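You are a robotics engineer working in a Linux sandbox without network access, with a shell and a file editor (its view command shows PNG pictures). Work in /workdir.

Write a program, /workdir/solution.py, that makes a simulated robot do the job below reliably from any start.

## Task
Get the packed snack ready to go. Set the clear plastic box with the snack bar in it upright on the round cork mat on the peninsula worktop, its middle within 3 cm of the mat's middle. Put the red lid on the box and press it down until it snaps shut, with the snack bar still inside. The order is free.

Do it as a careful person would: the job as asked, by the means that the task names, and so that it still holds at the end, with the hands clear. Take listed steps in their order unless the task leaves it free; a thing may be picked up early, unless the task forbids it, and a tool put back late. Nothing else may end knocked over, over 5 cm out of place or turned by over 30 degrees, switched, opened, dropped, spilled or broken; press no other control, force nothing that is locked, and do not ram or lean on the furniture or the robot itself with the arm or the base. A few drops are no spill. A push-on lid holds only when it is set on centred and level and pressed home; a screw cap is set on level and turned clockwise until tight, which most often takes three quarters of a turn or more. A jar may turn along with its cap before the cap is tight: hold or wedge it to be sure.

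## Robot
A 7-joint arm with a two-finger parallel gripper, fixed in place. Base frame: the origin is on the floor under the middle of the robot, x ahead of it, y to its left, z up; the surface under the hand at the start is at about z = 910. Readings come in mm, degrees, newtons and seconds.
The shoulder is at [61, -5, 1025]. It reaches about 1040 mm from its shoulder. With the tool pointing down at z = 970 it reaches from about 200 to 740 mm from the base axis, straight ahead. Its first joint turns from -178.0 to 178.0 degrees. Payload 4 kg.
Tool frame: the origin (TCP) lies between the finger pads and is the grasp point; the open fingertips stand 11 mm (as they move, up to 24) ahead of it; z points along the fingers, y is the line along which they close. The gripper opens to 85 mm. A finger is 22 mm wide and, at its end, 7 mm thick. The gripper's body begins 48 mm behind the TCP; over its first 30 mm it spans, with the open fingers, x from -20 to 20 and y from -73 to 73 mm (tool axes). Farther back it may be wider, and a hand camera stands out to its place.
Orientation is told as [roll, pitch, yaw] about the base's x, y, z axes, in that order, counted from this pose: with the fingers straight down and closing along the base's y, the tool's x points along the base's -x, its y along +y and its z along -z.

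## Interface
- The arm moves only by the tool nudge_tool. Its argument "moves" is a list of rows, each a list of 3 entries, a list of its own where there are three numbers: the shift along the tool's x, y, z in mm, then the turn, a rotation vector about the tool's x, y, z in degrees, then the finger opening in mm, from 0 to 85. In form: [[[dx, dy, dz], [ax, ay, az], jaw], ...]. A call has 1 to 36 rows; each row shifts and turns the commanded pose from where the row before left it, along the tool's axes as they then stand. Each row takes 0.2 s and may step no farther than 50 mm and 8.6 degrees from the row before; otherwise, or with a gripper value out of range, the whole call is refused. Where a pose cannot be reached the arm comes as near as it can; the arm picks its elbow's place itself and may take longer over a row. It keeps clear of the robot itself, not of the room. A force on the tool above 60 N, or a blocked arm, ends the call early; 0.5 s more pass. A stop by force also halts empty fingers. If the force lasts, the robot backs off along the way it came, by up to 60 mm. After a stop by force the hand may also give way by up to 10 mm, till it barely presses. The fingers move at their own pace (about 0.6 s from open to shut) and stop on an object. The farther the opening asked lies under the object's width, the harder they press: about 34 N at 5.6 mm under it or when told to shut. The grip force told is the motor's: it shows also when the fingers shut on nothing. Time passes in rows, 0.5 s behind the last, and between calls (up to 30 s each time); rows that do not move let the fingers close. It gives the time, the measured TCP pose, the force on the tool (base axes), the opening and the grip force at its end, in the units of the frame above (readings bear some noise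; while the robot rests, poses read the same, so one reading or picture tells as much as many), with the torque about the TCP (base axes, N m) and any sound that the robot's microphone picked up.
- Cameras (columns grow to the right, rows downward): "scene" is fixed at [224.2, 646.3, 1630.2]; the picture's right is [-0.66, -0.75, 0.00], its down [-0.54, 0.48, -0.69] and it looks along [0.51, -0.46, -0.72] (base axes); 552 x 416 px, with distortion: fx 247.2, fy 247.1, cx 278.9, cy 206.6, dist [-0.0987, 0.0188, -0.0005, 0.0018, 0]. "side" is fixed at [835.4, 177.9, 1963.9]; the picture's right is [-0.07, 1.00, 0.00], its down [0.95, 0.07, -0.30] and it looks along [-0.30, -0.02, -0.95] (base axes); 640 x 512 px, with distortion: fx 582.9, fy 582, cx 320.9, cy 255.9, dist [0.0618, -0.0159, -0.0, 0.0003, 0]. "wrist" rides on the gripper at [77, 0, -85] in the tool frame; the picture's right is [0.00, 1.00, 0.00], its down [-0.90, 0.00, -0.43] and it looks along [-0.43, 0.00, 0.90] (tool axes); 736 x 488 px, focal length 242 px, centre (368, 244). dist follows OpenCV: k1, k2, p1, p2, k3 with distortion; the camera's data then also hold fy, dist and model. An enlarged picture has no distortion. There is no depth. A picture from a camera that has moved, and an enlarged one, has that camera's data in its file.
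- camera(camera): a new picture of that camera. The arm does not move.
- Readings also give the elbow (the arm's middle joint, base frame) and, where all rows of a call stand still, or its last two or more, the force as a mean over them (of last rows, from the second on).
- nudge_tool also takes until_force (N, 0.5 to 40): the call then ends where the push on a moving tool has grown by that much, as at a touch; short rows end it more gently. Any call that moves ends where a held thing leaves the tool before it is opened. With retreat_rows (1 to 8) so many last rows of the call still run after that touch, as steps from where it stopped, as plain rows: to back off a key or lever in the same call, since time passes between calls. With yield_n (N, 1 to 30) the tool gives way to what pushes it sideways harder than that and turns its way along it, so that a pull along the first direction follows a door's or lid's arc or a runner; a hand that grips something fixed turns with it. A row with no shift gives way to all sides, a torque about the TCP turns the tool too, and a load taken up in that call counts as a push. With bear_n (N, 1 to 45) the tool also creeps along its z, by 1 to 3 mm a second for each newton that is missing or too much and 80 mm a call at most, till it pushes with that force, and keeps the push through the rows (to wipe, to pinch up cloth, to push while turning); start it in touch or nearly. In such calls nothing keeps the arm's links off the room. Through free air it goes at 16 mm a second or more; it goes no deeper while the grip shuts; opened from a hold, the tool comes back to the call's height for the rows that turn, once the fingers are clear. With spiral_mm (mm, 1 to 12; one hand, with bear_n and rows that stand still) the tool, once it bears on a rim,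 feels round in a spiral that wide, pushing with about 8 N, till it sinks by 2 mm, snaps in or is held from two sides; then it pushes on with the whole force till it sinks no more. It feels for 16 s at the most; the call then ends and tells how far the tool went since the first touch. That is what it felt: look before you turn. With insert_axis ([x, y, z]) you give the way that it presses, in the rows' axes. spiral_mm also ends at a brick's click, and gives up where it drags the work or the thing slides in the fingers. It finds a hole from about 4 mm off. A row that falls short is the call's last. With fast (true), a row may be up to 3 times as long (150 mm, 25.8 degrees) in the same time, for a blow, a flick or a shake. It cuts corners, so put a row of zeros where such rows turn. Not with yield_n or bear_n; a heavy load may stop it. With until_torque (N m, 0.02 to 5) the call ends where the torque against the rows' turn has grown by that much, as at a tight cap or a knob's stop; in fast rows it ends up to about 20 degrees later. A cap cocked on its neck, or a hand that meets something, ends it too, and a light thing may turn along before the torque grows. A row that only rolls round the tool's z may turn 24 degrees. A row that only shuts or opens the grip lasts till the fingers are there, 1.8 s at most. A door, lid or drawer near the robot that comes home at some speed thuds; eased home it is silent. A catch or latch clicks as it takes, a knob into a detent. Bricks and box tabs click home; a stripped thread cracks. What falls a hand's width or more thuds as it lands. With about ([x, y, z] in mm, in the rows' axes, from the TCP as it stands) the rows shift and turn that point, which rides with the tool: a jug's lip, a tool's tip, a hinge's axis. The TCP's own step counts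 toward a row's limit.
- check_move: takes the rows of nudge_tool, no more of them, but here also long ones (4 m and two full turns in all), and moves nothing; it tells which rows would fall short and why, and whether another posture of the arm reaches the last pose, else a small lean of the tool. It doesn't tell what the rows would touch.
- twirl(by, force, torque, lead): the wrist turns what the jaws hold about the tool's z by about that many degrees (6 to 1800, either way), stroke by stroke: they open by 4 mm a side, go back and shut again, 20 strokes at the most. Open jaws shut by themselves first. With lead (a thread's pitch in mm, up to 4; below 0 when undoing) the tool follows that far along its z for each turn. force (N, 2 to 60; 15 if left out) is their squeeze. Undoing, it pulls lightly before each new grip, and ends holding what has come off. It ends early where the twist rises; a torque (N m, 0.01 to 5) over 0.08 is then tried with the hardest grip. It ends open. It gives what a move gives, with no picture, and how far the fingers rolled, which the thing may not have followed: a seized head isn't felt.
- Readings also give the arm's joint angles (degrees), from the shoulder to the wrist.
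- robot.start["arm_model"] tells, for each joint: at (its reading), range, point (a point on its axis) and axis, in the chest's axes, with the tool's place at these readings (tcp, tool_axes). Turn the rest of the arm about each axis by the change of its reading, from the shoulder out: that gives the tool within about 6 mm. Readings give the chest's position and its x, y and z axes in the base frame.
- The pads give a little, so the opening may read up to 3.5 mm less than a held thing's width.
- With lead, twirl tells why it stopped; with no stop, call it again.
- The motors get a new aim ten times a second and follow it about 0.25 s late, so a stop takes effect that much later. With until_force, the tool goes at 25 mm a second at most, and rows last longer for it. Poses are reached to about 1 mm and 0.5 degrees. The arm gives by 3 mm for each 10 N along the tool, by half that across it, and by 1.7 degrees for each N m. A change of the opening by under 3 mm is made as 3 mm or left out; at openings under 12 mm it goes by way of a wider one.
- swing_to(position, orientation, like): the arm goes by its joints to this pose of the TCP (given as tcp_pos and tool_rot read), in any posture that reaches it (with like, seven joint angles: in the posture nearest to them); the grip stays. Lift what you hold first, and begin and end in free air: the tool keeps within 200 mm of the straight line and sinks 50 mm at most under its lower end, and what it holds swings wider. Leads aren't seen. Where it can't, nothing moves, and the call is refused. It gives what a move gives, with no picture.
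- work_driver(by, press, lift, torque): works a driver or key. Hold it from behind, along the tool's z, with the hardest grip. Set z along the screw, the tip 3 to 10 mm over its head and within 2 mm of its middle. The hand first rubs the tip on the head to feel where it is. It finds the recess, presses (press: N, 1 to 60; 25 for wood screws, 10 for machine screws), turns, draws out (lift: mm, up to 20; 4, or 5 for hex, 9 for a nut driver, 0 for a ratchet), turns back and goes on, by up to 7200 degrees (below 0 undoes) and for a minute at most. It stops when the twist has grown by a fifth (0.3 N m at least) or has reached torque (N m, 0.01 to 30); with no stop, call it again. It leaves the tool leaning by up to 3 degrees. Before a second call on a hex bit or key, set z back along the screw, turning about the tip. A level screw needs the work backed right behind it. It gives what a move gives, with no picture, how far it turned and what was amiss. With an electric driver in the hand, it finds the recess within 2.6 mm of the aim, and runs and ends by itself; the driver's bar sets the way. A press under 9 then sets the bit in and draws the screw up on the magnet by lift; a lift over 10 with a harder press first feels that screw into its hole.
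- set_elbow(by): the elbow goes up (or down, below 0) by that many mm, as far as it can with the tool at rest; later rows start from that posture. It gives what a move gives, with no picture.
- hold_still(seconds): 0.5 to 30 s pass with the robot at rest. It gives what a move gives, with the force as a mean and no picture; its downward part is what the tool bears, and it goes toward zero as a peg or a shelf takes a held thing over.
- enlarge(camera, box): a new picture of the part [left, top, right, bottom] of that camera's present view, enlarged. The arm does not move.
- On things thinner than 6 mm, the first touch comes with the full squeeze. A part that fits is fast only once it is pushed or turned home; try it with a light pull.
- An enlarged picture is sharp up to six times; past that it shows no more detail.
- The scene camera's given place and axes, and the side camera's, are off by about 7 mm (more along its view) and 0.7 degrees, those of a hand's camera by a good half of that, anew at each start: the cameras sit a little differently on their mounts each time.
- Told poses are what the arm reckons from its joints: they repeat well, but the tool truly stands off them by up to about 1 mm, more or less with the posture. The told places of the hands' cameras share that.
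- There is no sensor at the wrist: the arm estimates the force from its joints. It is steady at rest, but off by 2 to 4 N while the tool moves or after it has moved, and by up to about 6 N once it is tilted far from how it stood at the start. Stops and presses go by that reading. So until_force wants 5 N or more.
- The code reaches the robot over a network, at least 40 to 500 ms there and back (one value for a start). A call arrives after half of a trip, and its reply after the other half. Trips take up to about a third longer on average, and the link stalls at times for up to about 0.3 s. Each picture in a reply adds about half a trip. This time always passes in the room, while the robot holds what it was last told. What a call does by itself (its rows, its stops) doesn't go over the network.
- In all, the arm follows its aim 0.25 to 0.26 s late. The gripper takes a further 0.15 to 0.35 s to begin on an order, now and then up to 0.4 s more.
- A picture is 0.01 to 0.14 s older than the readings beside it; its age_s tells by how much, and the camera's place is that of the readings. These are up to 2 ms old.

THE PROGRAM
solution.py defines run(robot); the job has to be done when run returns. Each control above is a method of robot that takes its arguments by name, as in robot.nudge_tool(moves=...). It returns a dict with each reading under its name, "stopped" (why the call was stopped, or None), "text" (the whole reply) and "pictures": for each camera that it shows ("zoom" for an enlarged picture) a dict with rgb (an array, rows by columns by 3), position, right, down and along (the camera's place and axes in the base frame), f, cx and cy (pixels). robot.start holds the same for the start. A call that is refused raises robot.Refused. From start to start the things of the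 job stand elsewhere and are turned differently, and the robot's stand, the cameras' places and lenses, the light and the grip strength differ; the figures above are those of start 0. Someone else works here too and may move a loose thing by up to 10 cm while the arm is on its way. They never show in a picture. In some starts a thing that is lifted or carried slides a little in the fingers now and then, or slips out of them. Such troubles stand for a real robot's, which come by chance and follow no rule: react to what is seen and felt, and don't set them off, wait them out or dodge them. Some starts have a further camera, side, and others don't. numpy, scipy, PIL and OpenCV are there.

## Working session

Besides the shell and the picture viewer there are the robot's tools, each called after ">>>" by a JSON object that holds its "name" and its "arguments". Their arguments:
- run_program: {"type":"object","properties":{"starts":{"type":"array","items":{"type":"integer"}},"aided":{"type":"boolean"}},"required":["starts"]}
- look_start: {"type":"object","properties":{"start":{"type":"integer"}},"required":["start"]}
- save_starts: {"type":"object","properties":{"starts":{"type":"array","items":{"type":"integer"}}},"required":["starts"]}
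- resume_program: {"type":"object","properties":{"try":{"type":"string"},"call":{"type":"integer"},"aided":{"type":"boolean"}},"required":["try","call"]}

Start 0 reads:
time_s: 0.0
tcp_pos: [451.2, -88.9, 1126.7]
tool_rot: [0.0, 0.0, 0.0]
contact_force: [0.0, 0.0, 0.0]
ft_torque: [0.0, 0.0, 0.0]
width: 85.1
gripper_force: 0.0
joint angles: [14.7, 12.8, 36.5, 79.2, -7.6, 90.5, -158.9]
elbow: [155.0, 18.0, 1433.9]
chest position: [0.2, 0.1, 1024.8]
chest axes: [[1.0, 0.0, 0.0], [0.0, 1.0, 0.0], [0.0, 0.0, 1.0]]
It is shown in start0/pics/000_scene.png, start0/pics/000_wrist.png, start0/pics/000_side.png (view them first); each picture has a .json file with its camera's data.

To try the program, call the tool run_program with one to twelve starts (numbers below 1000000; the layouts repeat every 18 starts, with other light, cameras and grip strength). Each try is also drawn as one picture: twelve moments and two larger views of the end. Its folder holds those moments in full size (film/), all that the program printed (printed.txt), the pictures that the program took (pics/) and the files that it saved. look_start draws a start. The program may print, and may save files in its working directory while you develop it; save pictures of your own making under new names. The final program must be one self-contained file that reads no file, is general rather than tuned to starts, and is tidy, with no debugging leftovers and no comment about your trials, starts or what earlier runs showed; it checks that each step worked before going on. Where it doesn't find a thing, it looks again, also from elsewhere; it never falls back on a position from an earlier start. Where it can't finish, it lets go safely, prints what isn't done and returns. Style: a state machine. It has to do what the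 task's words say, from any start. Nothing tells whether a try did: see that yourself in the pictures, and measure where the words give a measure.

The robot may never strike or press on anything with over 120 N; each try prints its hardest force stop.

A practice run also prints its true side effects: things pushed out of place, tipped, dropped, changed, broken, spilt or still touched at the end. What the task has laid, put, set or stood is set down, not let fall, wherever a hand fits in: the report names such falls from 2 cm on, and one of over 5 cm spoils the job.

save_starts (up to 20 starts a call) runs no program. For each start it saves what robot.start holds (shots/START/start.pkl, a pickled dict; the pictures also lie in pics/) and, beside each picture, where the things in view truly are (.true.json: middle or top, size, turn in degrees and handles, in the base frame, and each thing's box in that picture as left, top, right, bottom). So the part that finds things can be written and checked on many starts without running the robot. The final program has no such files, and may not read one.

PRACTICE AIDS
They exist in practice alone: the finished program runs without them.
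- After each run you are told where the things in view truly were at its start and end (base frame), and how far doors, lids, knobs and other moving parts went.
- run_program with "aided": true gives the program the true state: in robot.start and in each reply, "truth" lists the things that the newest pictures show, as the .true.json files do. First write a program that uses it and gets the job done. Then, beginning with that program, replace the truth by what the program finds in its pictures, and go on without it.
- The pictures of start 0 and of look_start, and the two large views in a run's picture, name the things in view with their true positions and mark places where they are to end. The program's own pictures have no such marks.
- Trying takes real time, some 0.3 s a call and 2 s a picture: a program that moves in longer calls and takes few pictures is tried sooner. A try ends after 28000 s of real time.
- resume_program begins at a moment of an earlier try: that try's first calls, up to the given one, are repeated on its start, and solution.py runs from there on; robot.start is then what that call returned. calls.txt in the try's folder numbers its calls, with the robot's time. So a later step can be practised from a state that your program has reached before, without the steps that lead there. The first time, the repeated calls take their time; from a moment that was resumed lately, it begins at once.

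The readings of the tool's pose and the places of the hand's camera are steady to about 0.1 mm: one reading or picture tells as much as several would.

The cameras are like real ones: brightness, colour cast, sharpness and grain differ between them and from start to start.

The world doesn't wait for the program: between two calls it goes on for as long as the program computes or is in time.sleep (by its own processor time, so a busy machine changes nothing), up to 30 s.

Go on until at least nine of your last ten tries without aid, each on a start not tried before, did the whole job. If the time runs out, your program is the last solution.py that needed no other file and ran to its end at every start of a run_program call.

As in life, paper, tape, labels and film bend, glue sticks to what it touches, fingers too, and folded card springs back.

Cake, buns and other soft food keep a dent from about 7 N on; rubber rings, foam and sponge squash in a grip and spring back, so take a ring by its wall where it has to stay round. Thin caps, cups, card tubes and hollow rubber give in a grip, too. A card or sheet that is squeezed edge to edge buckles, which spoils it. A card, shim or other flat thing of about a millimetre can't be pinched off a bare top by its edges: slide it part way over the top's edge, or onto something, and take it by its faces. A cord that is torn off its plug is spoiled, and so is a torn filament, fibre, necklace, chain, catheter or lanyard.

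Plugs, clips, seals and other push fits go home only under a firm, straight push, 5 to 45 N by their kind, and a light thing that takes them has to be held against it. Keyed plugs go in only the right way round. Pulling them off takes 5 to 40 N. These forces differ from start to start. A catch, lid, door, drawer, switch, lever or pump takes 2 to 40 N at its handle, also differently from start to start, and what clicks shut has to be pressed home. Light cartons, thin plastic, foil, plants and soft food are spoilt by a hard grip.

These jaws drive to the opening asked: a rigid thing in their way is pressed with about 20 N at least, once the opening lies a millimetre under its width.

```bash
cd /workdir; ls -laR . | head -50; for f in start0/pics/*.json; do echo $f; cat $f; echo; done; python3 -c "import cv2, scipy, numpy, sys; print(cv2.__version__, scipy.__version__, numpy.__version__, sys.version)"; nproc; free -g
```

```text
.:
total 16
drwxr-xr-x  4 agent agent 4096 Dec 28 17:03 .
drwxr-xr-x 22 root  root  4096 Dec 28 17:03 ..
drwxr-xr-x  2 agent agent 4096 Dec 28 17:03 pics
drwxr-xr-x  3 agent agent 4096 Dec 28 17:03 start0

./pics:
total 8
drwxr-xr-x 2 agent agent 4096 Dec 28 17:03 .
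drwxr-xr-x 4 agent agent 4096 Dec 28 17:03 ..

./start0:
total 12
drwxr-xr-x 3 agent agent 4096 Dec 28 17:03 .
drwxr-xr-x 4 agent agent 4096 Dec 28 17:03 ..
drwxr-xr-x 2 agent agent 4096 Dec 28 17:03 pics

./start0/pics:
total 1100
drwxr-xr-x 2 agent agent   4096 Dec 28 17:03 .
drwxr-xr-x 3 agent agent   4096 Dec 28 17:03 ..
-rw-r--r-- 1 agent agent    275 Jan  1  1970 000_scene.json
-rw-r--r-- 1 agent agent 332970 Jan  1  1970 000_scene.png
-rw-r--r-- 1 agent agent    271 Jan  1  1970 000_side.json
-rw-r--r-- 1 agent agent 357361 Jan  1  1970 000_side.png
-rw-r--r-- 1 agent agent    189 Jan  1  1970 000_wrist.json
-rw-r--r-- 1 agent agent 408339 Jan  1  1970 000_wrist.png
start0/pics/000_scene.json
{"position": [224.2, 646.3, 1630.2], "right": [-0.6649, -0.747, 0.0], "down": [-0.5411, 0.4816, -0.6893], "along": [0.5149, -0.4583, -0.7244], "f": 247.2, "cx": 278.9, "cy": 206.6, "fy": 247.1, "dist": [-0.0987, 0.0188, -0.0005, 0.0018, 0], "model": "radial", "age_s": 0.082}
start0/pics/000_side.json
{"position": [835.4, 177.9, 1963.9], "right": [-0.0736, 0.9973, 0.0], "down": [0.9504, 0.0701, -0.3031], "along": [-0.3022, -0.0223, -0.953], "f": 582.9, "cx": 320.9, "cy": 255.9, "fy": 582.0, "dist": [0.0618, -0.0159, -0.0, 0.0003, 0], "model": "radial", "age_s": 0.076}
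start0/pics/000_wrist.json
{"position": [373.4, -88.2, 1211.4], "right": [0.0004, 1.0, 0.0008], "down": [0.9029, -0.0008, 0.43], "along": [0.43, 0.0005, -0.9029], "f": 241.6, "cx": 368.0, "cy": 244.0, "age_s": 0.026}
4.12.0 1.16.1 2.3.5 3.13.15 (main, Aug  5 2026, 12:25:43) [GCC 15.3.0]
2
               total        used        free      shared  buff/cache   available
Mem:               3           0           3           0           0           3
Swap:              0           0           0
```

View /workdir/start0/pics/000_scene.png

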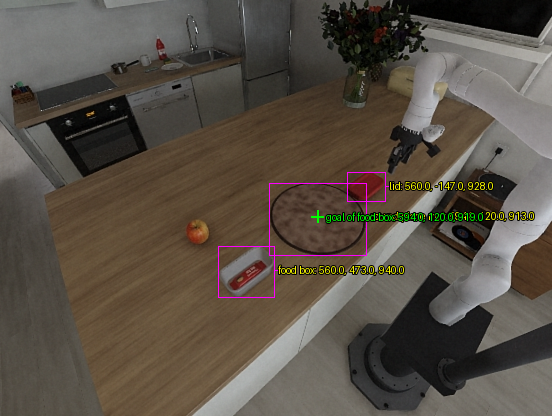

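View /workdir/start0/pics/000_wrist.png

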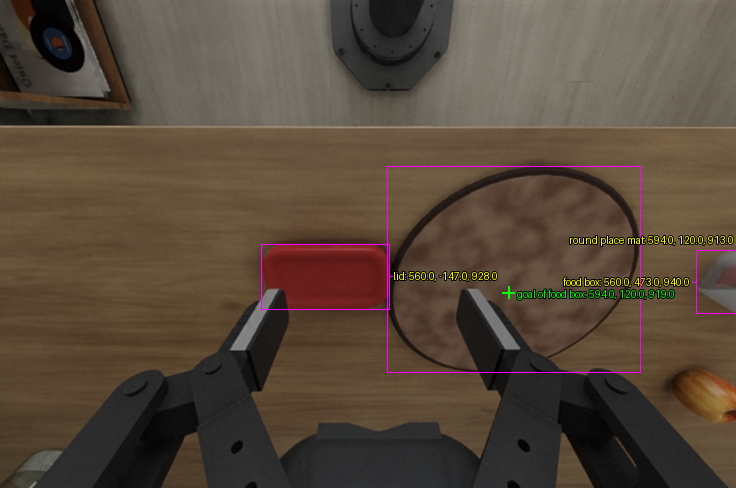

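View /workdir/start0/pics/000_side.png

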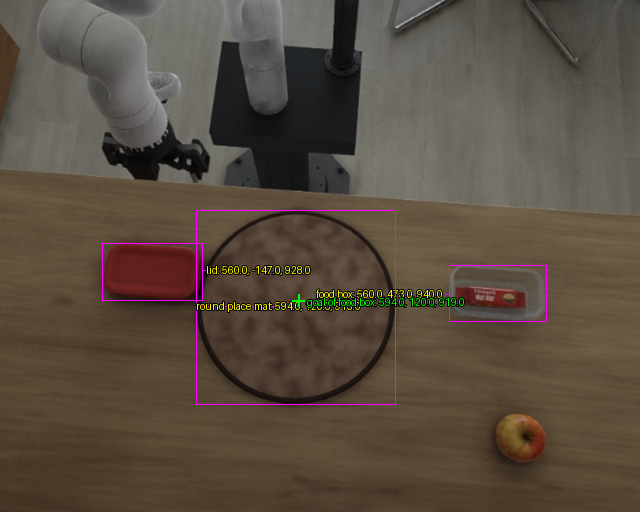

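>>> {"name": "save_starts", "arguments": {"starts": [0,1,2,3,4,5,6,7,8,9,10,11,12,13,14,15,16,17]}}

```text
shots/0: start.pkl, pics/000_scene.true.json, pics/000_wrist.true.json, pics/000_side.true.json
shots/1: start.pkl, pics/000_scene.true.json, pics/000_wrist.true.json, pics/000_side.true.json
shots/2: start.pkl, pics/000_scene.true.json, pics/000_wrist.true.json, pics/000_side.true.json
shots/3: start.pkl, pics/000_scene.true.json, pics/000_wrist.true.json, pics/000_side.true.json
shots/4: start.pkl, pics/000_scene.true.json, pics/000_wrist.true.json, pics/000_side.true.json
shots/5: start.pkl, pics/000_scene.true.json, pics/000_wrist.true.json, pics/000_side.true.json
shots/6: start.pkl, pics/000_scene.true.json, pics/000_wrist.true.json, pics/000_side.true.json
shots/7: start.pkl, pics/000_scene.true.json, pics/000_wrist.true.json, pics/000_side.true.json
shots/8: start.pkl, pics/000_scene.true.json, pics/000_wrist.true.json, pics/000_side.true.json
shots/9: start.pkl, pics/000_scene.true.json, pics/000_wrist.true.json, pics/000_side.true.json
shots/10: start.pkl, pics/000_scene.true.json, pics/000_wrist.true.json, pics/000_side.true.json
shots/11: start.pkl, pics/000_scene.true.json, pics/000_wrist.true.json, pics/000_side.true.json
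shots/12: start.pkl, pics/000_scene.true.json, pics/000_wrist.true.json, pics/000_side.true.json
shots/13: start.pkl, pics/000_scene.true.json, pics/000_wrist.true.json, pics/000_side.true.json
shots/14: start.pkl, pics/000_scene.true.json, pics/000_wrist.true.json, pics/000_side.true.json
shots/15: start.pkl, pics/000_scene.true.json, pics/000_wrist.true.json, pics/000_side.true.json
shots/16: start.pkl, pics/000_scene.true.json, pics/000_wrist.true.json, pics/000_side.true.json
shots/17: start.pkl, pics/000_scene.true.json, pics/000_wrist.true.json, pics/000_side.true.json
```

```bash
cd /workdir; ls -R shots/0; for f in shots/0/pics/*.true.json; do echo $f; cat $f; echo; done; python3 -c "
import pickle
s=pickle.load(open('shots/0/start.pkl','rb'))
for k,v in s.items():
    if k=='pictures':
        for c,p in v.items(): print(c,{a:(b.shape if a=='rgb' else b) for a,b in p.items()})
    else: print(k,repr(v))
"
```

```text
shots/0:
pics
start.pkl

shots/0/pics:
000_scene.json
000_scene.png
000_scene.true.json
000_side.json
000_side.png
000_side.true.json
000_wrist.json
000_wrist.png
000_wrist.true.json
shots/0/pics/000_scene.true.json
{"time_s": 0.0, "things": [{"name": "food box", "centre": [560.0, 473.0, 940.0], "size": [162.0, 90.0, 61.0], "yaw": 90.0, "tilt": 0, "foot_top_z": [910.0, 971.0], "box": [218, 246, 274, 297]}, {"name": "round place mat", "centre": [594.0, 120.0, 913.0], "size": [360.0, 360.0, 6.0], "yaw": 141.0, "tilt": 0, "foot_top_z": [910.0, 916.0], "box": [269, 183, 366, 255]}, {"name": "lid", "centre": [560.0, -147.0, 928.0], "size": [170.0, 98.0, 17.0], "yaw": 90.0, "tilt": 0, "foot_top_z": [920.0, 937.0], "box": [347, 172, 385, 201]}]}
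shots/0/pics/000_side.true.json
{"time_s": 0.0, "things": [{"name": "food box", "centre": [560.0, 473.0, 940.0], "size": [162.0, 90.0, 61.0], "yaw": 90.0, "tilt": 0, "foot_top_z": [910.0, 971.0], "box": [449, 265, 546, 321]}, {"name": "round place mat", "centre": [594.0, 120.0, 913.0], "size": [360.0, 360.0, 6.0], "yaw": 141.0, "tilt": 0, "foot_top_z": [910.0, 916.0], "box": [196, 210, 395, 404]}, {"name": "lid", "centre": [560.0, -147.0, 928.0], "size": [170.0, 98.0, 17.0], "yaw": 90.0, "tilt": 0, "foot_top_z": [920.0, 937.0], "box": [102, 243, 202, 300]}]}
shots/0/pics/000_wrist.true.json
{"time_s": 0.0, "things": [{"name": "food box", "centre": [560.0, 473.0, 940.0], "size": [162.0, 90.0, 61.0], "yaw": 90.0, "tilt": 0, "foot_top_z": [910.0, 971.0], "box": [696, 250, 736, 313]}, {"name": "round place mat", "centre": [594.0, 120.0, 913.0], "size": [360.0, 360.0, 6.0], "yaw": 141.0, "tilt": 0, "foot_top_z": [910.0, 916.0], "box": [387, 166, 640, 372]}, {"name": "lid", "centre": [560.0, -147.0, 928.0], "size": [170.0, 98.0, 17.0], "yaw": 90.0, "tilt": 0, "foot_top_z": [920.0, 937.0], "box": [261, 244, 389, 309]}]}
stopped None
text 'time_s: 0.0\ntcp_pos: [451.2, -88.9, 1126.7]\ntool_rot: [0.0, 0.0, 0.0]\ncontact_force: [0.0, 0.0, 0.0]\nft_torque: [0.0, 0.0, 0.0]\nwidth: 85.1\ngripper_force: 0.0\njoint angles: [14.7, 12.8, 36.5, 79.2, -7.6, 90.5, -158.9]\nelbow: [155.0, 18.0, 1433.9]\nchest position: [0.2, 0.1, 1024.8]\nchest axes: [[1.0, 0.0, 0.0], [0.0, 1.0, 0.0], [0.0, 0.0, 1.0]]'
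time_s 0.0
tcp_pos [451.2, -88.9, 1126.7]
tool_rot [0.0, 0.0, 0.0]
contact_force [0.0, 0.0, 0.0]
ft_torque [0.0, 0.0, 0.0]
width 85.1
gripper_force 0.0
joint angles [14.7, 12.8, 36.5, 79.2, -7.6, 90.5, -158.9]
elbow [155.0, 18.0, 1433.9]
chest position [0.2, 0.1, 1024.8]
chest axes [[1.0, 0.0, 0.0], [0.0, 1.0, 0.0], [0.0, 0.0, 1.0]]
scene {'position': array([ 224.2,  646.3, 1630.2]), 'right': array([-0.6649, -0.747 ,  0.    ]), 'down': array([-0.5411,  0.4816, -0.6893]), 'along': array([ 0.5149, -0.4583, -0.7244]), 'f': 247.2, 'cx': 278.9, 'cy': 206.6, 'fy': 247.1, 'dist': array([-0.0987,  0.0188, -0.0005,  0.0018,  0.    ]), 'model': 'radial', 'age_s': 0.082, 'rgb': (416, 552, 3)}
wrist {'position': array([ 373.4,  -88.2, 1211.4]), 'right': array([4.e-04, 1.e+00, 8.e-04]), 'down': array([ 9.029e-01, -8.000e-04,  4.300e-01]), 'along': array([ 4.300e-01,  5.000e-04, -9.029e-01]), 'f': 241.6, 'cx': 368.0, 'cy': 244.0, 'age_s': 0.026, 'rgb': (488, 736, 3)}
side {'position': array([ 835.4,  177.9, 1963.9]), 'right': array([-0.0736,  0.9973,  0.    ]), 'down': array([ 0.9504,  0.0701, -0.3031]), 'along': array([-0.3022, -0.0223, -0.953 ]), 'f': 582.9, 'cx': 320.9, 'cy': 255.9, 'fy': 582.0, 'dist': array([ 0.0618, -0.0159, -0.    ,  0.0003,  0.    ]), 'model': 'radial', 'age_s': 0.076, 'rgb': (512, 640, 3)}
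arm_model {'at': [14.68, 12.78, 36.54, 79.16, -7.59, 90.47, -158.91], 'range': [[-175.0, 175.0], [-126.0, 126.0], [-175.0, 175.0], [2.0, 145.0], [-175.0, 175.0], [-117.0, 117.0], [-175.0, 175.0]], 'point': [[60.0, 0.0, -128.4], [61.4, -5.2, 0.0], [108.0, 0.4, 205.2], [155.3, 18.1, 409.5], [352.0, -51.1, 410.5], [450.9, -89.0, 411.4], [451.1, -88.9, 244.0]], 'axis': [[0.0, 0.0, 1.0], [-0.2534, 0.9674, 0.0], [-0.214, -0.0561, -0.9752], [0.3581, 0.9244, -0.1317], [-0.9329, 0.3601, -0.0088], [0.3601, 0.9329, 0.0003], [-0.0007, 0.0, 1.0]], 'slides': [False, False, False, False, False, False, False], 'tcp': [451.2, -88.9, 101.9], 'tool_axes': [[-1.0, 0.0003, -0.0007], [0.0003, 1.0, 0.0], [0.0007, 0.0, -1.0]]}
```

```bash
cd /workdir; cat > summ.py <<'E'
import pickle,json,sys,os
for i in map(int,sys.argv[1:]):
    s=pickle.load(open(f'shots/{i}/start.pkl','rb'))
    print(i,s['tcp_pos'],s['tool_rot'],s['joint angles'],s['chest position'],{c:(p['position'].round().tolist(),p['rgb'].shape,p['f']) for c,p in s['pictures'].items()})
    th={}
    for c in s['pictures']:
        for t in json.load(open(f'shots/{i}/pics/000_{c}.true.json'))['things']:
            th.setdefault(t['name'],[t,[]])[1].append(c)
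    for n,(t,c) in th.items(): print('    ',n,t['centre'],t['size'],t['yaw'],t['tilt'],t['foot_top_z'],c)
E
python3 summ.py $(seq 0 17)
python3 -c "
import cv2,numpy as np
for cam in ['scene','wrist','side']:
  for k in range(2):
    ims=[cv2.resize(cv2.imread(f'shots/{i}/pics/000_{cam}.png'),(600,450 if cam!='wrist' else 400)) for i in range(9*k,9*k+9)]
    cv2.imwrite(f'pics/m_{cam}{k}.png',np.vstack([np.hstack(ims[j*3:j*3+3]) for j in range(3)]))
"
```

```text
0 [451.2, -88.9, 1126.7] [0.0, 0.0, 0.0] [14.7, 12.8, 36.5, 79.2, -7.6, 90.5, -158.9] [0.2, 0.1, 1024.8] {'scene': ([224.0, 646.0, 1630.0], (416, 552, 3), 247.2), 'wrist': ([373.0, -88.0, 1211.0], (488, 736, 3), 241.6), 'side': ([835.0, 178.0, 1964.0], (512, 640, 3), 582.9)}
     food box [560.0, 473.0, 940.0] [162.0, 90.0, 61.0] 90.0 0 [910.0, 971.0] ['scene', 'wrist', 'side']
     round place mat [594.0, 120.0, 913.0] [360.0, 360.0, 6.0] 141.0 0 [910.0, 916.0] ['scene', 'wrist', 'side']
     lid [560.0, -147.0, 928.0] [170.0, 98.0, 17.0] 90.0 0 [920.0, 937.0] ['scene', 'wrist', 'side']
1 [330.9, 179.8, 1176.5] [0.0, 0.1, 0.1] [21.7, 2.3, -12.2, 80.3, 0.5, 97.5, 146.1] [0.2, 0.0, 1024.9] {'scene': ([225.0, -644.0, 1473.0], (416, 552, 3), 296.3), 'wrist': ([254.0, 181.0, 1262.0], (488, 736, 3), 241.6), 'side': ([730.0, -227.0, 1979.0], (512, 640, 3), 420.7)}
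     food box [510.0, 396.0, 940.0] [162.0, 90.0, 61.0] 90.0 0 [910.0, 971.0] ['scene', 'wrist', 'side']
     round place mat [673.0, 46.0, 913.0] [360.0, 360.0, 6.0] 26.0 0 [910.0, 916.0] ['scene', 'wrist', 'side']
     snack bar [510.0, 396.0, 924.0] [125.0, 34.0, 21.0] 90.0 0 [914.0, 935.0] ['scene', 'wrist', 'side']
2 [375.1, 29.0, 1192.7] [0.0, 0.0, 0.0] [115.5, -27.4, 69.2, 80.2, 26.9, 108.2, 140.3] [-0.0, -0.1, 1024.8] {'scene': ([53.0, 645.0, 1631.0], (416, 552, 3), 280.0), 'wrist': ([297.0, 28.0, 1278.0], (488, 736, 3), 241.6), 'side': ([869.0, -38.0, 1926.0], (512, 640, 3), 579.9)}
     food box [544.0, 310.0, 940.0] [162.0, 90.0, 61.0] 90.0 0 [910.0, 971.0] ['scene', 'wrist', 'side']
     round place mat [577.0, 0.0, 913.0] [360.0, 360.0, 6.0] 168.0 0 [910.0, 916.0] ['scene', 'wrist', 'side']
     snack bar [544.0, 310.0, 924.0] [125.0, 34.0, 21.0] 90.0 0 [914.0, 935.0] ['scene', 'wrist', 'side']
3 [365.3, -90.0, 1154.3] [0.0, 0.0, 0.0] [-10.1, 0.5, 6.6, 86.2, -0.1, 93.4, -163.3] [0.1, -0.2, 1024.8] {'scene': ([222.0, 644.0, 1471.0], (416, 552, 3), 302.2), 'wrist': ([288.0, -89.0, 1239.0], (488, 736, 3), 241.6), 'side': ([741.0, 194.0, 1992.0], (512, 640, 3), 611.4)}
     food box [560.0, 465.0, 940.0] [162.0, 90.0, 61.0] 90.0 0 [910.0, 971.0] ['scene', 'wrist', 'side']
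     round place mat [618.0, 133.0, 913.0] [360.0, 360.0, 6.0] -174.0 0 [910.0, 916.0] ['scene', 'wrist', 'side']
     lid [560.0, -155.0, 928.0] [170.0, 98.0, 17.0] 90.0 0 [920.0, 937.0] ['scene', 'wrist', 'side']
4 [364.6, 93.7, 1174.5] [-0.1, -0.1, 0.0] [120.1, -20.4, 75.0, 83.7, 20.2, 101.1, 138.0] [0.1, 0.0, 1024.8] {'scene': ([222.0, -643.0, 1472.0], (416, 552, 3), 261.1), 'wrist': ([288.0, 93.0, 1259.0], (488, 736, 3), 241.6), 'side': ([616.0, -109.0, 1964.0], (512, 640, 3), 459.8)}
     food box [748.0, 310.0, 940.0] [162.0, 90.0, 61.0] 90.0 0 [910.0, 971.0] ['scene', 'wrist', 'side']
     round place mat [689.0, -42.0, 913.0] [360.0, 360.0, 6.0] -20.0 0 [910.0, 916.0] ['scene', 'wrist', 'side']
5 [350.6, -138.2, 1176.4] [0.1, 0.1, -0.3] [-16.0, 1.2, 10.1, 81.4, -0.3, 97.5, -154.2] [-0.1, -0.0, 1024.8] {'scene': ([53.0, 644.0, 1472.0], (416, 552, 3), 274.8), 'wrist': ([273.0, -139.0, 1262.0], (488, 736, 3), 241.6), 'side': ([805.0, 98.0, 2011.0], (512, 640, 3), 593.2)}
     food box [560.0, 318.0, 940.0] [162.0, 90.0, 61.0] 90.0 0 [910.0, 971.0] ['scene', 'wrist', 'side']
     round place mat [750.0, -82.0, 913.0] [360.0, 360.0, 6.0] 100.0 0 [910.0, 916.0] ['scene', 'wrist', 'side']
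     lid [560.0, -302.0, 928.0] [170.0, 98.0, 17.0] 90.0 0 [920.0, 937.0] ['scene', 'wrist', 'side']
6 [410.4, 85.4, 1126.5] [0.1, 0.0, 0.0] [-39.5, 16.9, -71.4, 83.5, 15.9, 90.9, 149.2] [-0.1, -0.0, 1024.8] {'scene': ([224.0, -644.0, 1474.0], (416, 552, 3), 243.1), 'wrist': ([333.0, 86.0, 1211.0], (488, 736, 3), 241.6), 'side': ([362.0, 13.0, 1947.0], (512, 640, 3), 520.5)}
     food box [536.0, 360.0, 940.0] [162.0, 90.0, 61.0] 90.0 0 [910.0, 971.0] ['scene', 'wrist', 'side']
     round place mat [463.0, 13.0, 913.0] [360.0, 360.0, 6.0] 94.0 0 [910.0, 916.0] ['scene', 'wrist', 'side']
     snack bar [536.0, 360.0, 924.0] [125.0, 34.0, 21.0] 90.0 0 [914.0, 935.0] ['scene', 'wrist', 'side']
     lid [536.0, -260.0, 928.0] [170.0, 98.0, 17.0] 90.0 0 [920.0, 937.0] ['scene', 'wrist', 'side']
7 [451.3, -87.5, 1126.5] [0.0, 0.0, 0.0] [15.0, 12.8, 36.7, 79.2, -7.6, 90.5, -159.1] [-0.0, 0.2, 1024.7] {'scene': ([55.0, 499.0, 1630.0], (416, 552, 3), 306.4), 'wrist': ([374.0, -87.0, 1211.0], (488, 736, 3), 241.6), 'side': ([651.0, -50.0, 2014.0], (512, 640, 3), 457.7)}
     food box [460.0, 369.0, 940.0] [162.0, 90.0, 61.0] 90.0 0 [910.0, 971.0] ['scene', 'wrist', 'side']
     round place mat [610.0, 30.0, 913.0] [360.0, 360.0, 6.0] -168.0 0 [910.0, 916.0] ['scene', 'wrist', 'side']
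     lid [460.0, -251.0, 928.0] [170.0, 98.0, 17.0] 90.0 0 [920.0, 937.0] ['scene', 'wrist', 'side']
8 [355.4, 123.9, 1241.4] [-0.1, 0.0, 0.0] [17.1, 3.5, -6.0, 66.8, 0.5, 109.7, 157.0] [-0.1, 0.2, 1024.7] {'scene': ([57.0, -498.0, 1633.0], (416, 552, 3), 250.4), 'wrist': ([278.0, 126.0, 1326.0], (488, 736, 3), 241.6), 'side': ([823.0, -258.0, 1945.0], (512, 640, 3), 412.4)}
     food box [577.0, 260.0, 940.0] [162.0, 90.0, 61.0] 90.0 0 [910.0, 971.0] ['scene', 'wrist', 'side']
     round place mat [661.0, -80.0, 913.0] [360.0, 360.0, 6.0] -119.0 0 [910.0, 916.0] ['scene', 'wrist', 'side']
     snack bar [577.0, 260.0, 924.0] [125.0, 34.0, 21.0] 90.0 0 [914.0, 935.0] ['scene', 'wrist', 'side']
9 [298.2, 229.0, 1183.6] [0.0, 0.1, -0.1] [44.2, 2.7, 0.7, 78.6, -0.1, 98.8, 136.4] [0.0, 0.0, 1024.9] {'scene': ([52.0, -642.0, 1634.0], (416, 552, 3), 273.8), 'wrist': ([221.0, 228.0, 1268.0], (488, 736, 3), 241.6), 'side': ([922.0, 127.0, 1944.0], (512, 640, 3), 557.1)}
     food box [510.0, 505.0, 940.0] [162.0, 90.0, 61.0] 90.0 0 [910.0, 971.0] ['scene', 'wrist', 'side']
     round place mat [599.0, 154.0, 913.0] [360.0, 360.0, 6.0] -81.0 0 [910.0, 916.0] ['scene', 'wrist', 'side']
     snack bar [510.0, 505.0, 924.0] [125.0, 34.0, 21.0] 90.0 0 [914.0, 935.0] ['scene', 'wrist', 'side']
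10 [386.8, 248.5, 1126.5] [0.0, 0.0, 0.0] [32.7, 13.4, -5.9, 76.3, 1.4, 90.3, 141.6] [0.1, 0.1, 1024.7] {'scene': ([55.0, -496.0, 1471.0], (416, 552, 3), 324.7), 'wrist': ([311.0, 248.0, 1211.0], (488, 736, 3), 241.6), 'side': ([675.0, 459.0, 1948.0], (512, 640, 3), 498.7)}
     food box [460.0, 499.0, 940.0] [162.0, 90.0, 61.0] 90.0 0 [910.0, 971.0] ['scene', 'wrist', 'side']
     round place mat [504.0, 142.0, 913.0] [360.0, 360.0, 6.0] 111.0 0 [910.0, 916.0] ['scene', 'wrist', 'side']
     snack bar [460.0, 499.0, 924.0] [125.0, 34.0, 21.0] 90.0 0 [914.0, 935.0] ['scene', 'wrist', 'side']
     lid [460.0, -122.0, 928.0] [170.0, 98.0, 17.0] 90.0 0 [920.0, 937.0] ['scene', 'wrist', 'side']
11 [387.4, -248.2, 1127.1] [0.0, 0.0, 0.1] [-16.7, 13.6, 28.0, 77.2, -6.3, 90.7, -136.0] [0.1, -0.0, 1024.8] {'scene': ([56.0, 496.0, 1472.0], (416, 552, 3), 300.6), 'wrist': ([311.0, -249.0, 1212.0], (488, 736, 3), 241.6), 'side': ([458.0, -94.0, 2008.0], (512, 640, 3), 398.2)}
     food box [460.0, 351.0, 940.0] [162.0, 90.0, 61.0] 90.0 0 [910.0, 971.0] ['scene', 'wrist', 'side']
     round place mat [626.0, -54.0, 913.0] [360.0, 360.0, 6.0] 87.0 0 [910.0, 916.0] ['scene', 'wrist', 'side']
     lid [460.0, -269.0, 928.0] [170.0, 98.0, 17.0] 90.0 0 [920.0, 937.0] ['scene', 'wrist', 'side']
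12 [363.7, -96.6, 1168.2] [0.0, 0.0, -0.1] [-10.6, 0.6, 7.4, 83.5, -0.1, 95.9, -162.0] [0.1, 0.1, 1024.7] {'scene': ([53.0, 646.0, 1630.0], (416, 552, 3), 278.0), 'wrist': ([285.0, -96.0, 1253.0], (488, 736, 3), 241.6), 'side': ([468.0, 23.0, 2018.0], (512, 640, 3), 419.1)}
     food box [460.0, 492.0, 940.0] [162.0, 90.0, 61.0] 90.0 0 [910.0, 971.0] ['scene', 'wrist', 'side']
     round place mat [530.0, 138.0, 913.0] [360.0, 360.0, 6.0] -114.0 0 [910.0, 916.0] ['scene', 'wrist', 'side']
     lid [460.0, -128.0, 928.0] [170.0, 98.0, 17.0] 90.0 0 [920.0, 937.0] ['scene', 'wrist', 'side']
13 [433.0, 154.4, 1171.8] [0.0, 0.0, 0.0] [-3.5, 16.1, -37.7, 67.8, 9.9, 99.2, 148.5] [-0.1, 0.0, 1024.7] {'scene': ([222.0, 644.0, 1471.0], (416, 552, 3), 285.9), 'wrist': ([357.0, 155.0, 1257.0], (488, 736, 3), 241.6), 'side': ([758.0, 118.0, 1978.0], (512, 640, 3), 635.6)}
     food box [527.0, 310.0, 940.0] [162.0, 90.0, 61.0] 90.0 0 [910.0, 971.0] ['scene', 'wrist', 'side']
     round place mat [589.0, -34.0, 913.0] [360.0, 360.0, 6.0] -123.0 0 [910.0, 916.0] ['scene', 'wrist', 'side']
     snack bar [527.0, 310.0, 924.0] [125.0, 34.0, 21.0] 90.0 0 [914.0, 935.0] ['scene', 'wrist', 'side']
14 [485.0, 165.0, 1126.2] [0.0, 0.1, 0.1] [-1.2, 23.7, -37.4, 66.5, 14.1, 94.2, 147.4] [0.1, -0.1, 1024.8] {'scene': ([55.0, 648.0, 1470.0], (416, 552, 3), 266.3), 'wrist': ([408.0, 166.0, 1211.0], (488, 736, 3), 241.6), 'side': ([428.0, 287.0, 1970.0], (512, 640, 3), 410.8)}
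     food box [510.0, 495.0, 940.0] [162.0, 90.0, 61.0] 90.0 0 [910.0, 971.0] ['scene', 'wrist', 'side']
     round place mat [459.0, 160.0, 913.0] [360.0, 360.0, 6.0] -92.0 0 [910.0, 916.0] ['scene', 'wrist', 'side']
     lid [510.0, -125.0, 928.0] [170.0, 98.0, 17.0] 90.0 0 [920.0, 937.0] ['scene', 'wrist', 'side']
     snack bar [510.0, 495.0, 924.0] [125.0, 34.0, 21.0] 90.0 0 [914.0, 935.0] ['scene', 'wrist', 'side']
15 [425.4, -175.1, 1149.0] [0.0, 0.0, 0.0] [-5.4, 12.9, 27.6, 74.0, -6.0, 94.5, -148.0] [-0.1, 0.0, 1024.8] {'scene': ([52.0, 644.0, 1472.0], (416, 552, 3), 296.6), 'wrist': ([349.0, -174.0, 1234.0], (488, 736, 3), 241.6), 'side': ([783.0, 302.0, 1978.0], (512, 640, 3), 512.6)}
     food box [613.0, 310.0, 940.0] [162.0, 90.0, 61.0] 90.0 0 [910.0, 971.0] ['scene', 'wrist', 'side']
     round place mat [755.0, -51.0, 913.0] [360.0, 360.0, 6.0] 30.0 0 [910.0, 916.0] ['scene', 'wrist', 'side']
     lid [613.0, -310.0, 928.0] [170.0, 98.0, 17.0] 90.0 0 [920.0, 937.0] ['scene', 'wrist', 'side']
16 [224.9, 301.3, 1208.3] [0.0, 0.0, 0.0] [61.0, 5.2, 0.0, 71.2, 0.0, 103.6, 119.0] [-0.1, -0.1, 1024.9] {'scene': ([400.0, 647.0, 1629.0], (416, 552, 3), 249.6), 'wrist': ([149.0, 302.0, 1293.0], (488, 736, 3), 241.6), 'side': ([553.0, 320.0, 1994.0], (512, 640, 3), 462.7)}
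     food box [510.0, 368.0, 940.0] [162.0, 90.0, 61.0] 90.0 0 [910.0, 971.0] ['scene', 'wrist', 'side']
     round place mat [689.0, 24.0, 913.0] [360.0, 360.0, 6.0] 110.0 0 [910.0, 916.0] ['scene', 'wrist', 'side']
     snack bar [510.0, 368.0, 924.0] [125.0, 34.0, 21.0] 90.0 0 [914.0, 935.0] ['scene', 'wrist', 'side']
17 [433.4, 153.9, 1178.3] [0.0, 0.0, 0.1] [-3.4, 16.3, -37.9, 66.4, 10.0, 100.4, 148.5] [0.1, -0.0, 1024.9] {'scene': ([53.0, 644.0, 1472.0], (416, 552, 3), 287.1), 'wrist': ([357.0, 153.0, 1263.0], (488, 736, 3), 241.6), 'side': ([847.0, 80.0, 1958.0], (512, 640, 3), 601.7)}
     food box [504.0, 310.0, 940.0] [162.0, 90.0, 61.0] 90.0 0 [910.0, 971.0] ['scene', 'wrist', 'side']
     round place mat [629.0, -1.0, 913.0] [360.0, 360.0, 6.0] -7.0 0 [910.0, 916.0] ['scene', 'wrist', 'side']
     snack bar [504.0, 310.0, 924.0] [125.0, 34.0, 21.0] 90.0 0 [914.0, 935.0] ['scene', 'wrist', 'side']
     apple [744.0, 350.0, 943.0] [75.0, 75.0, 65.0] 90.0 0 [910.0, 975.0] ['scene', 'wrist', 'side']
```

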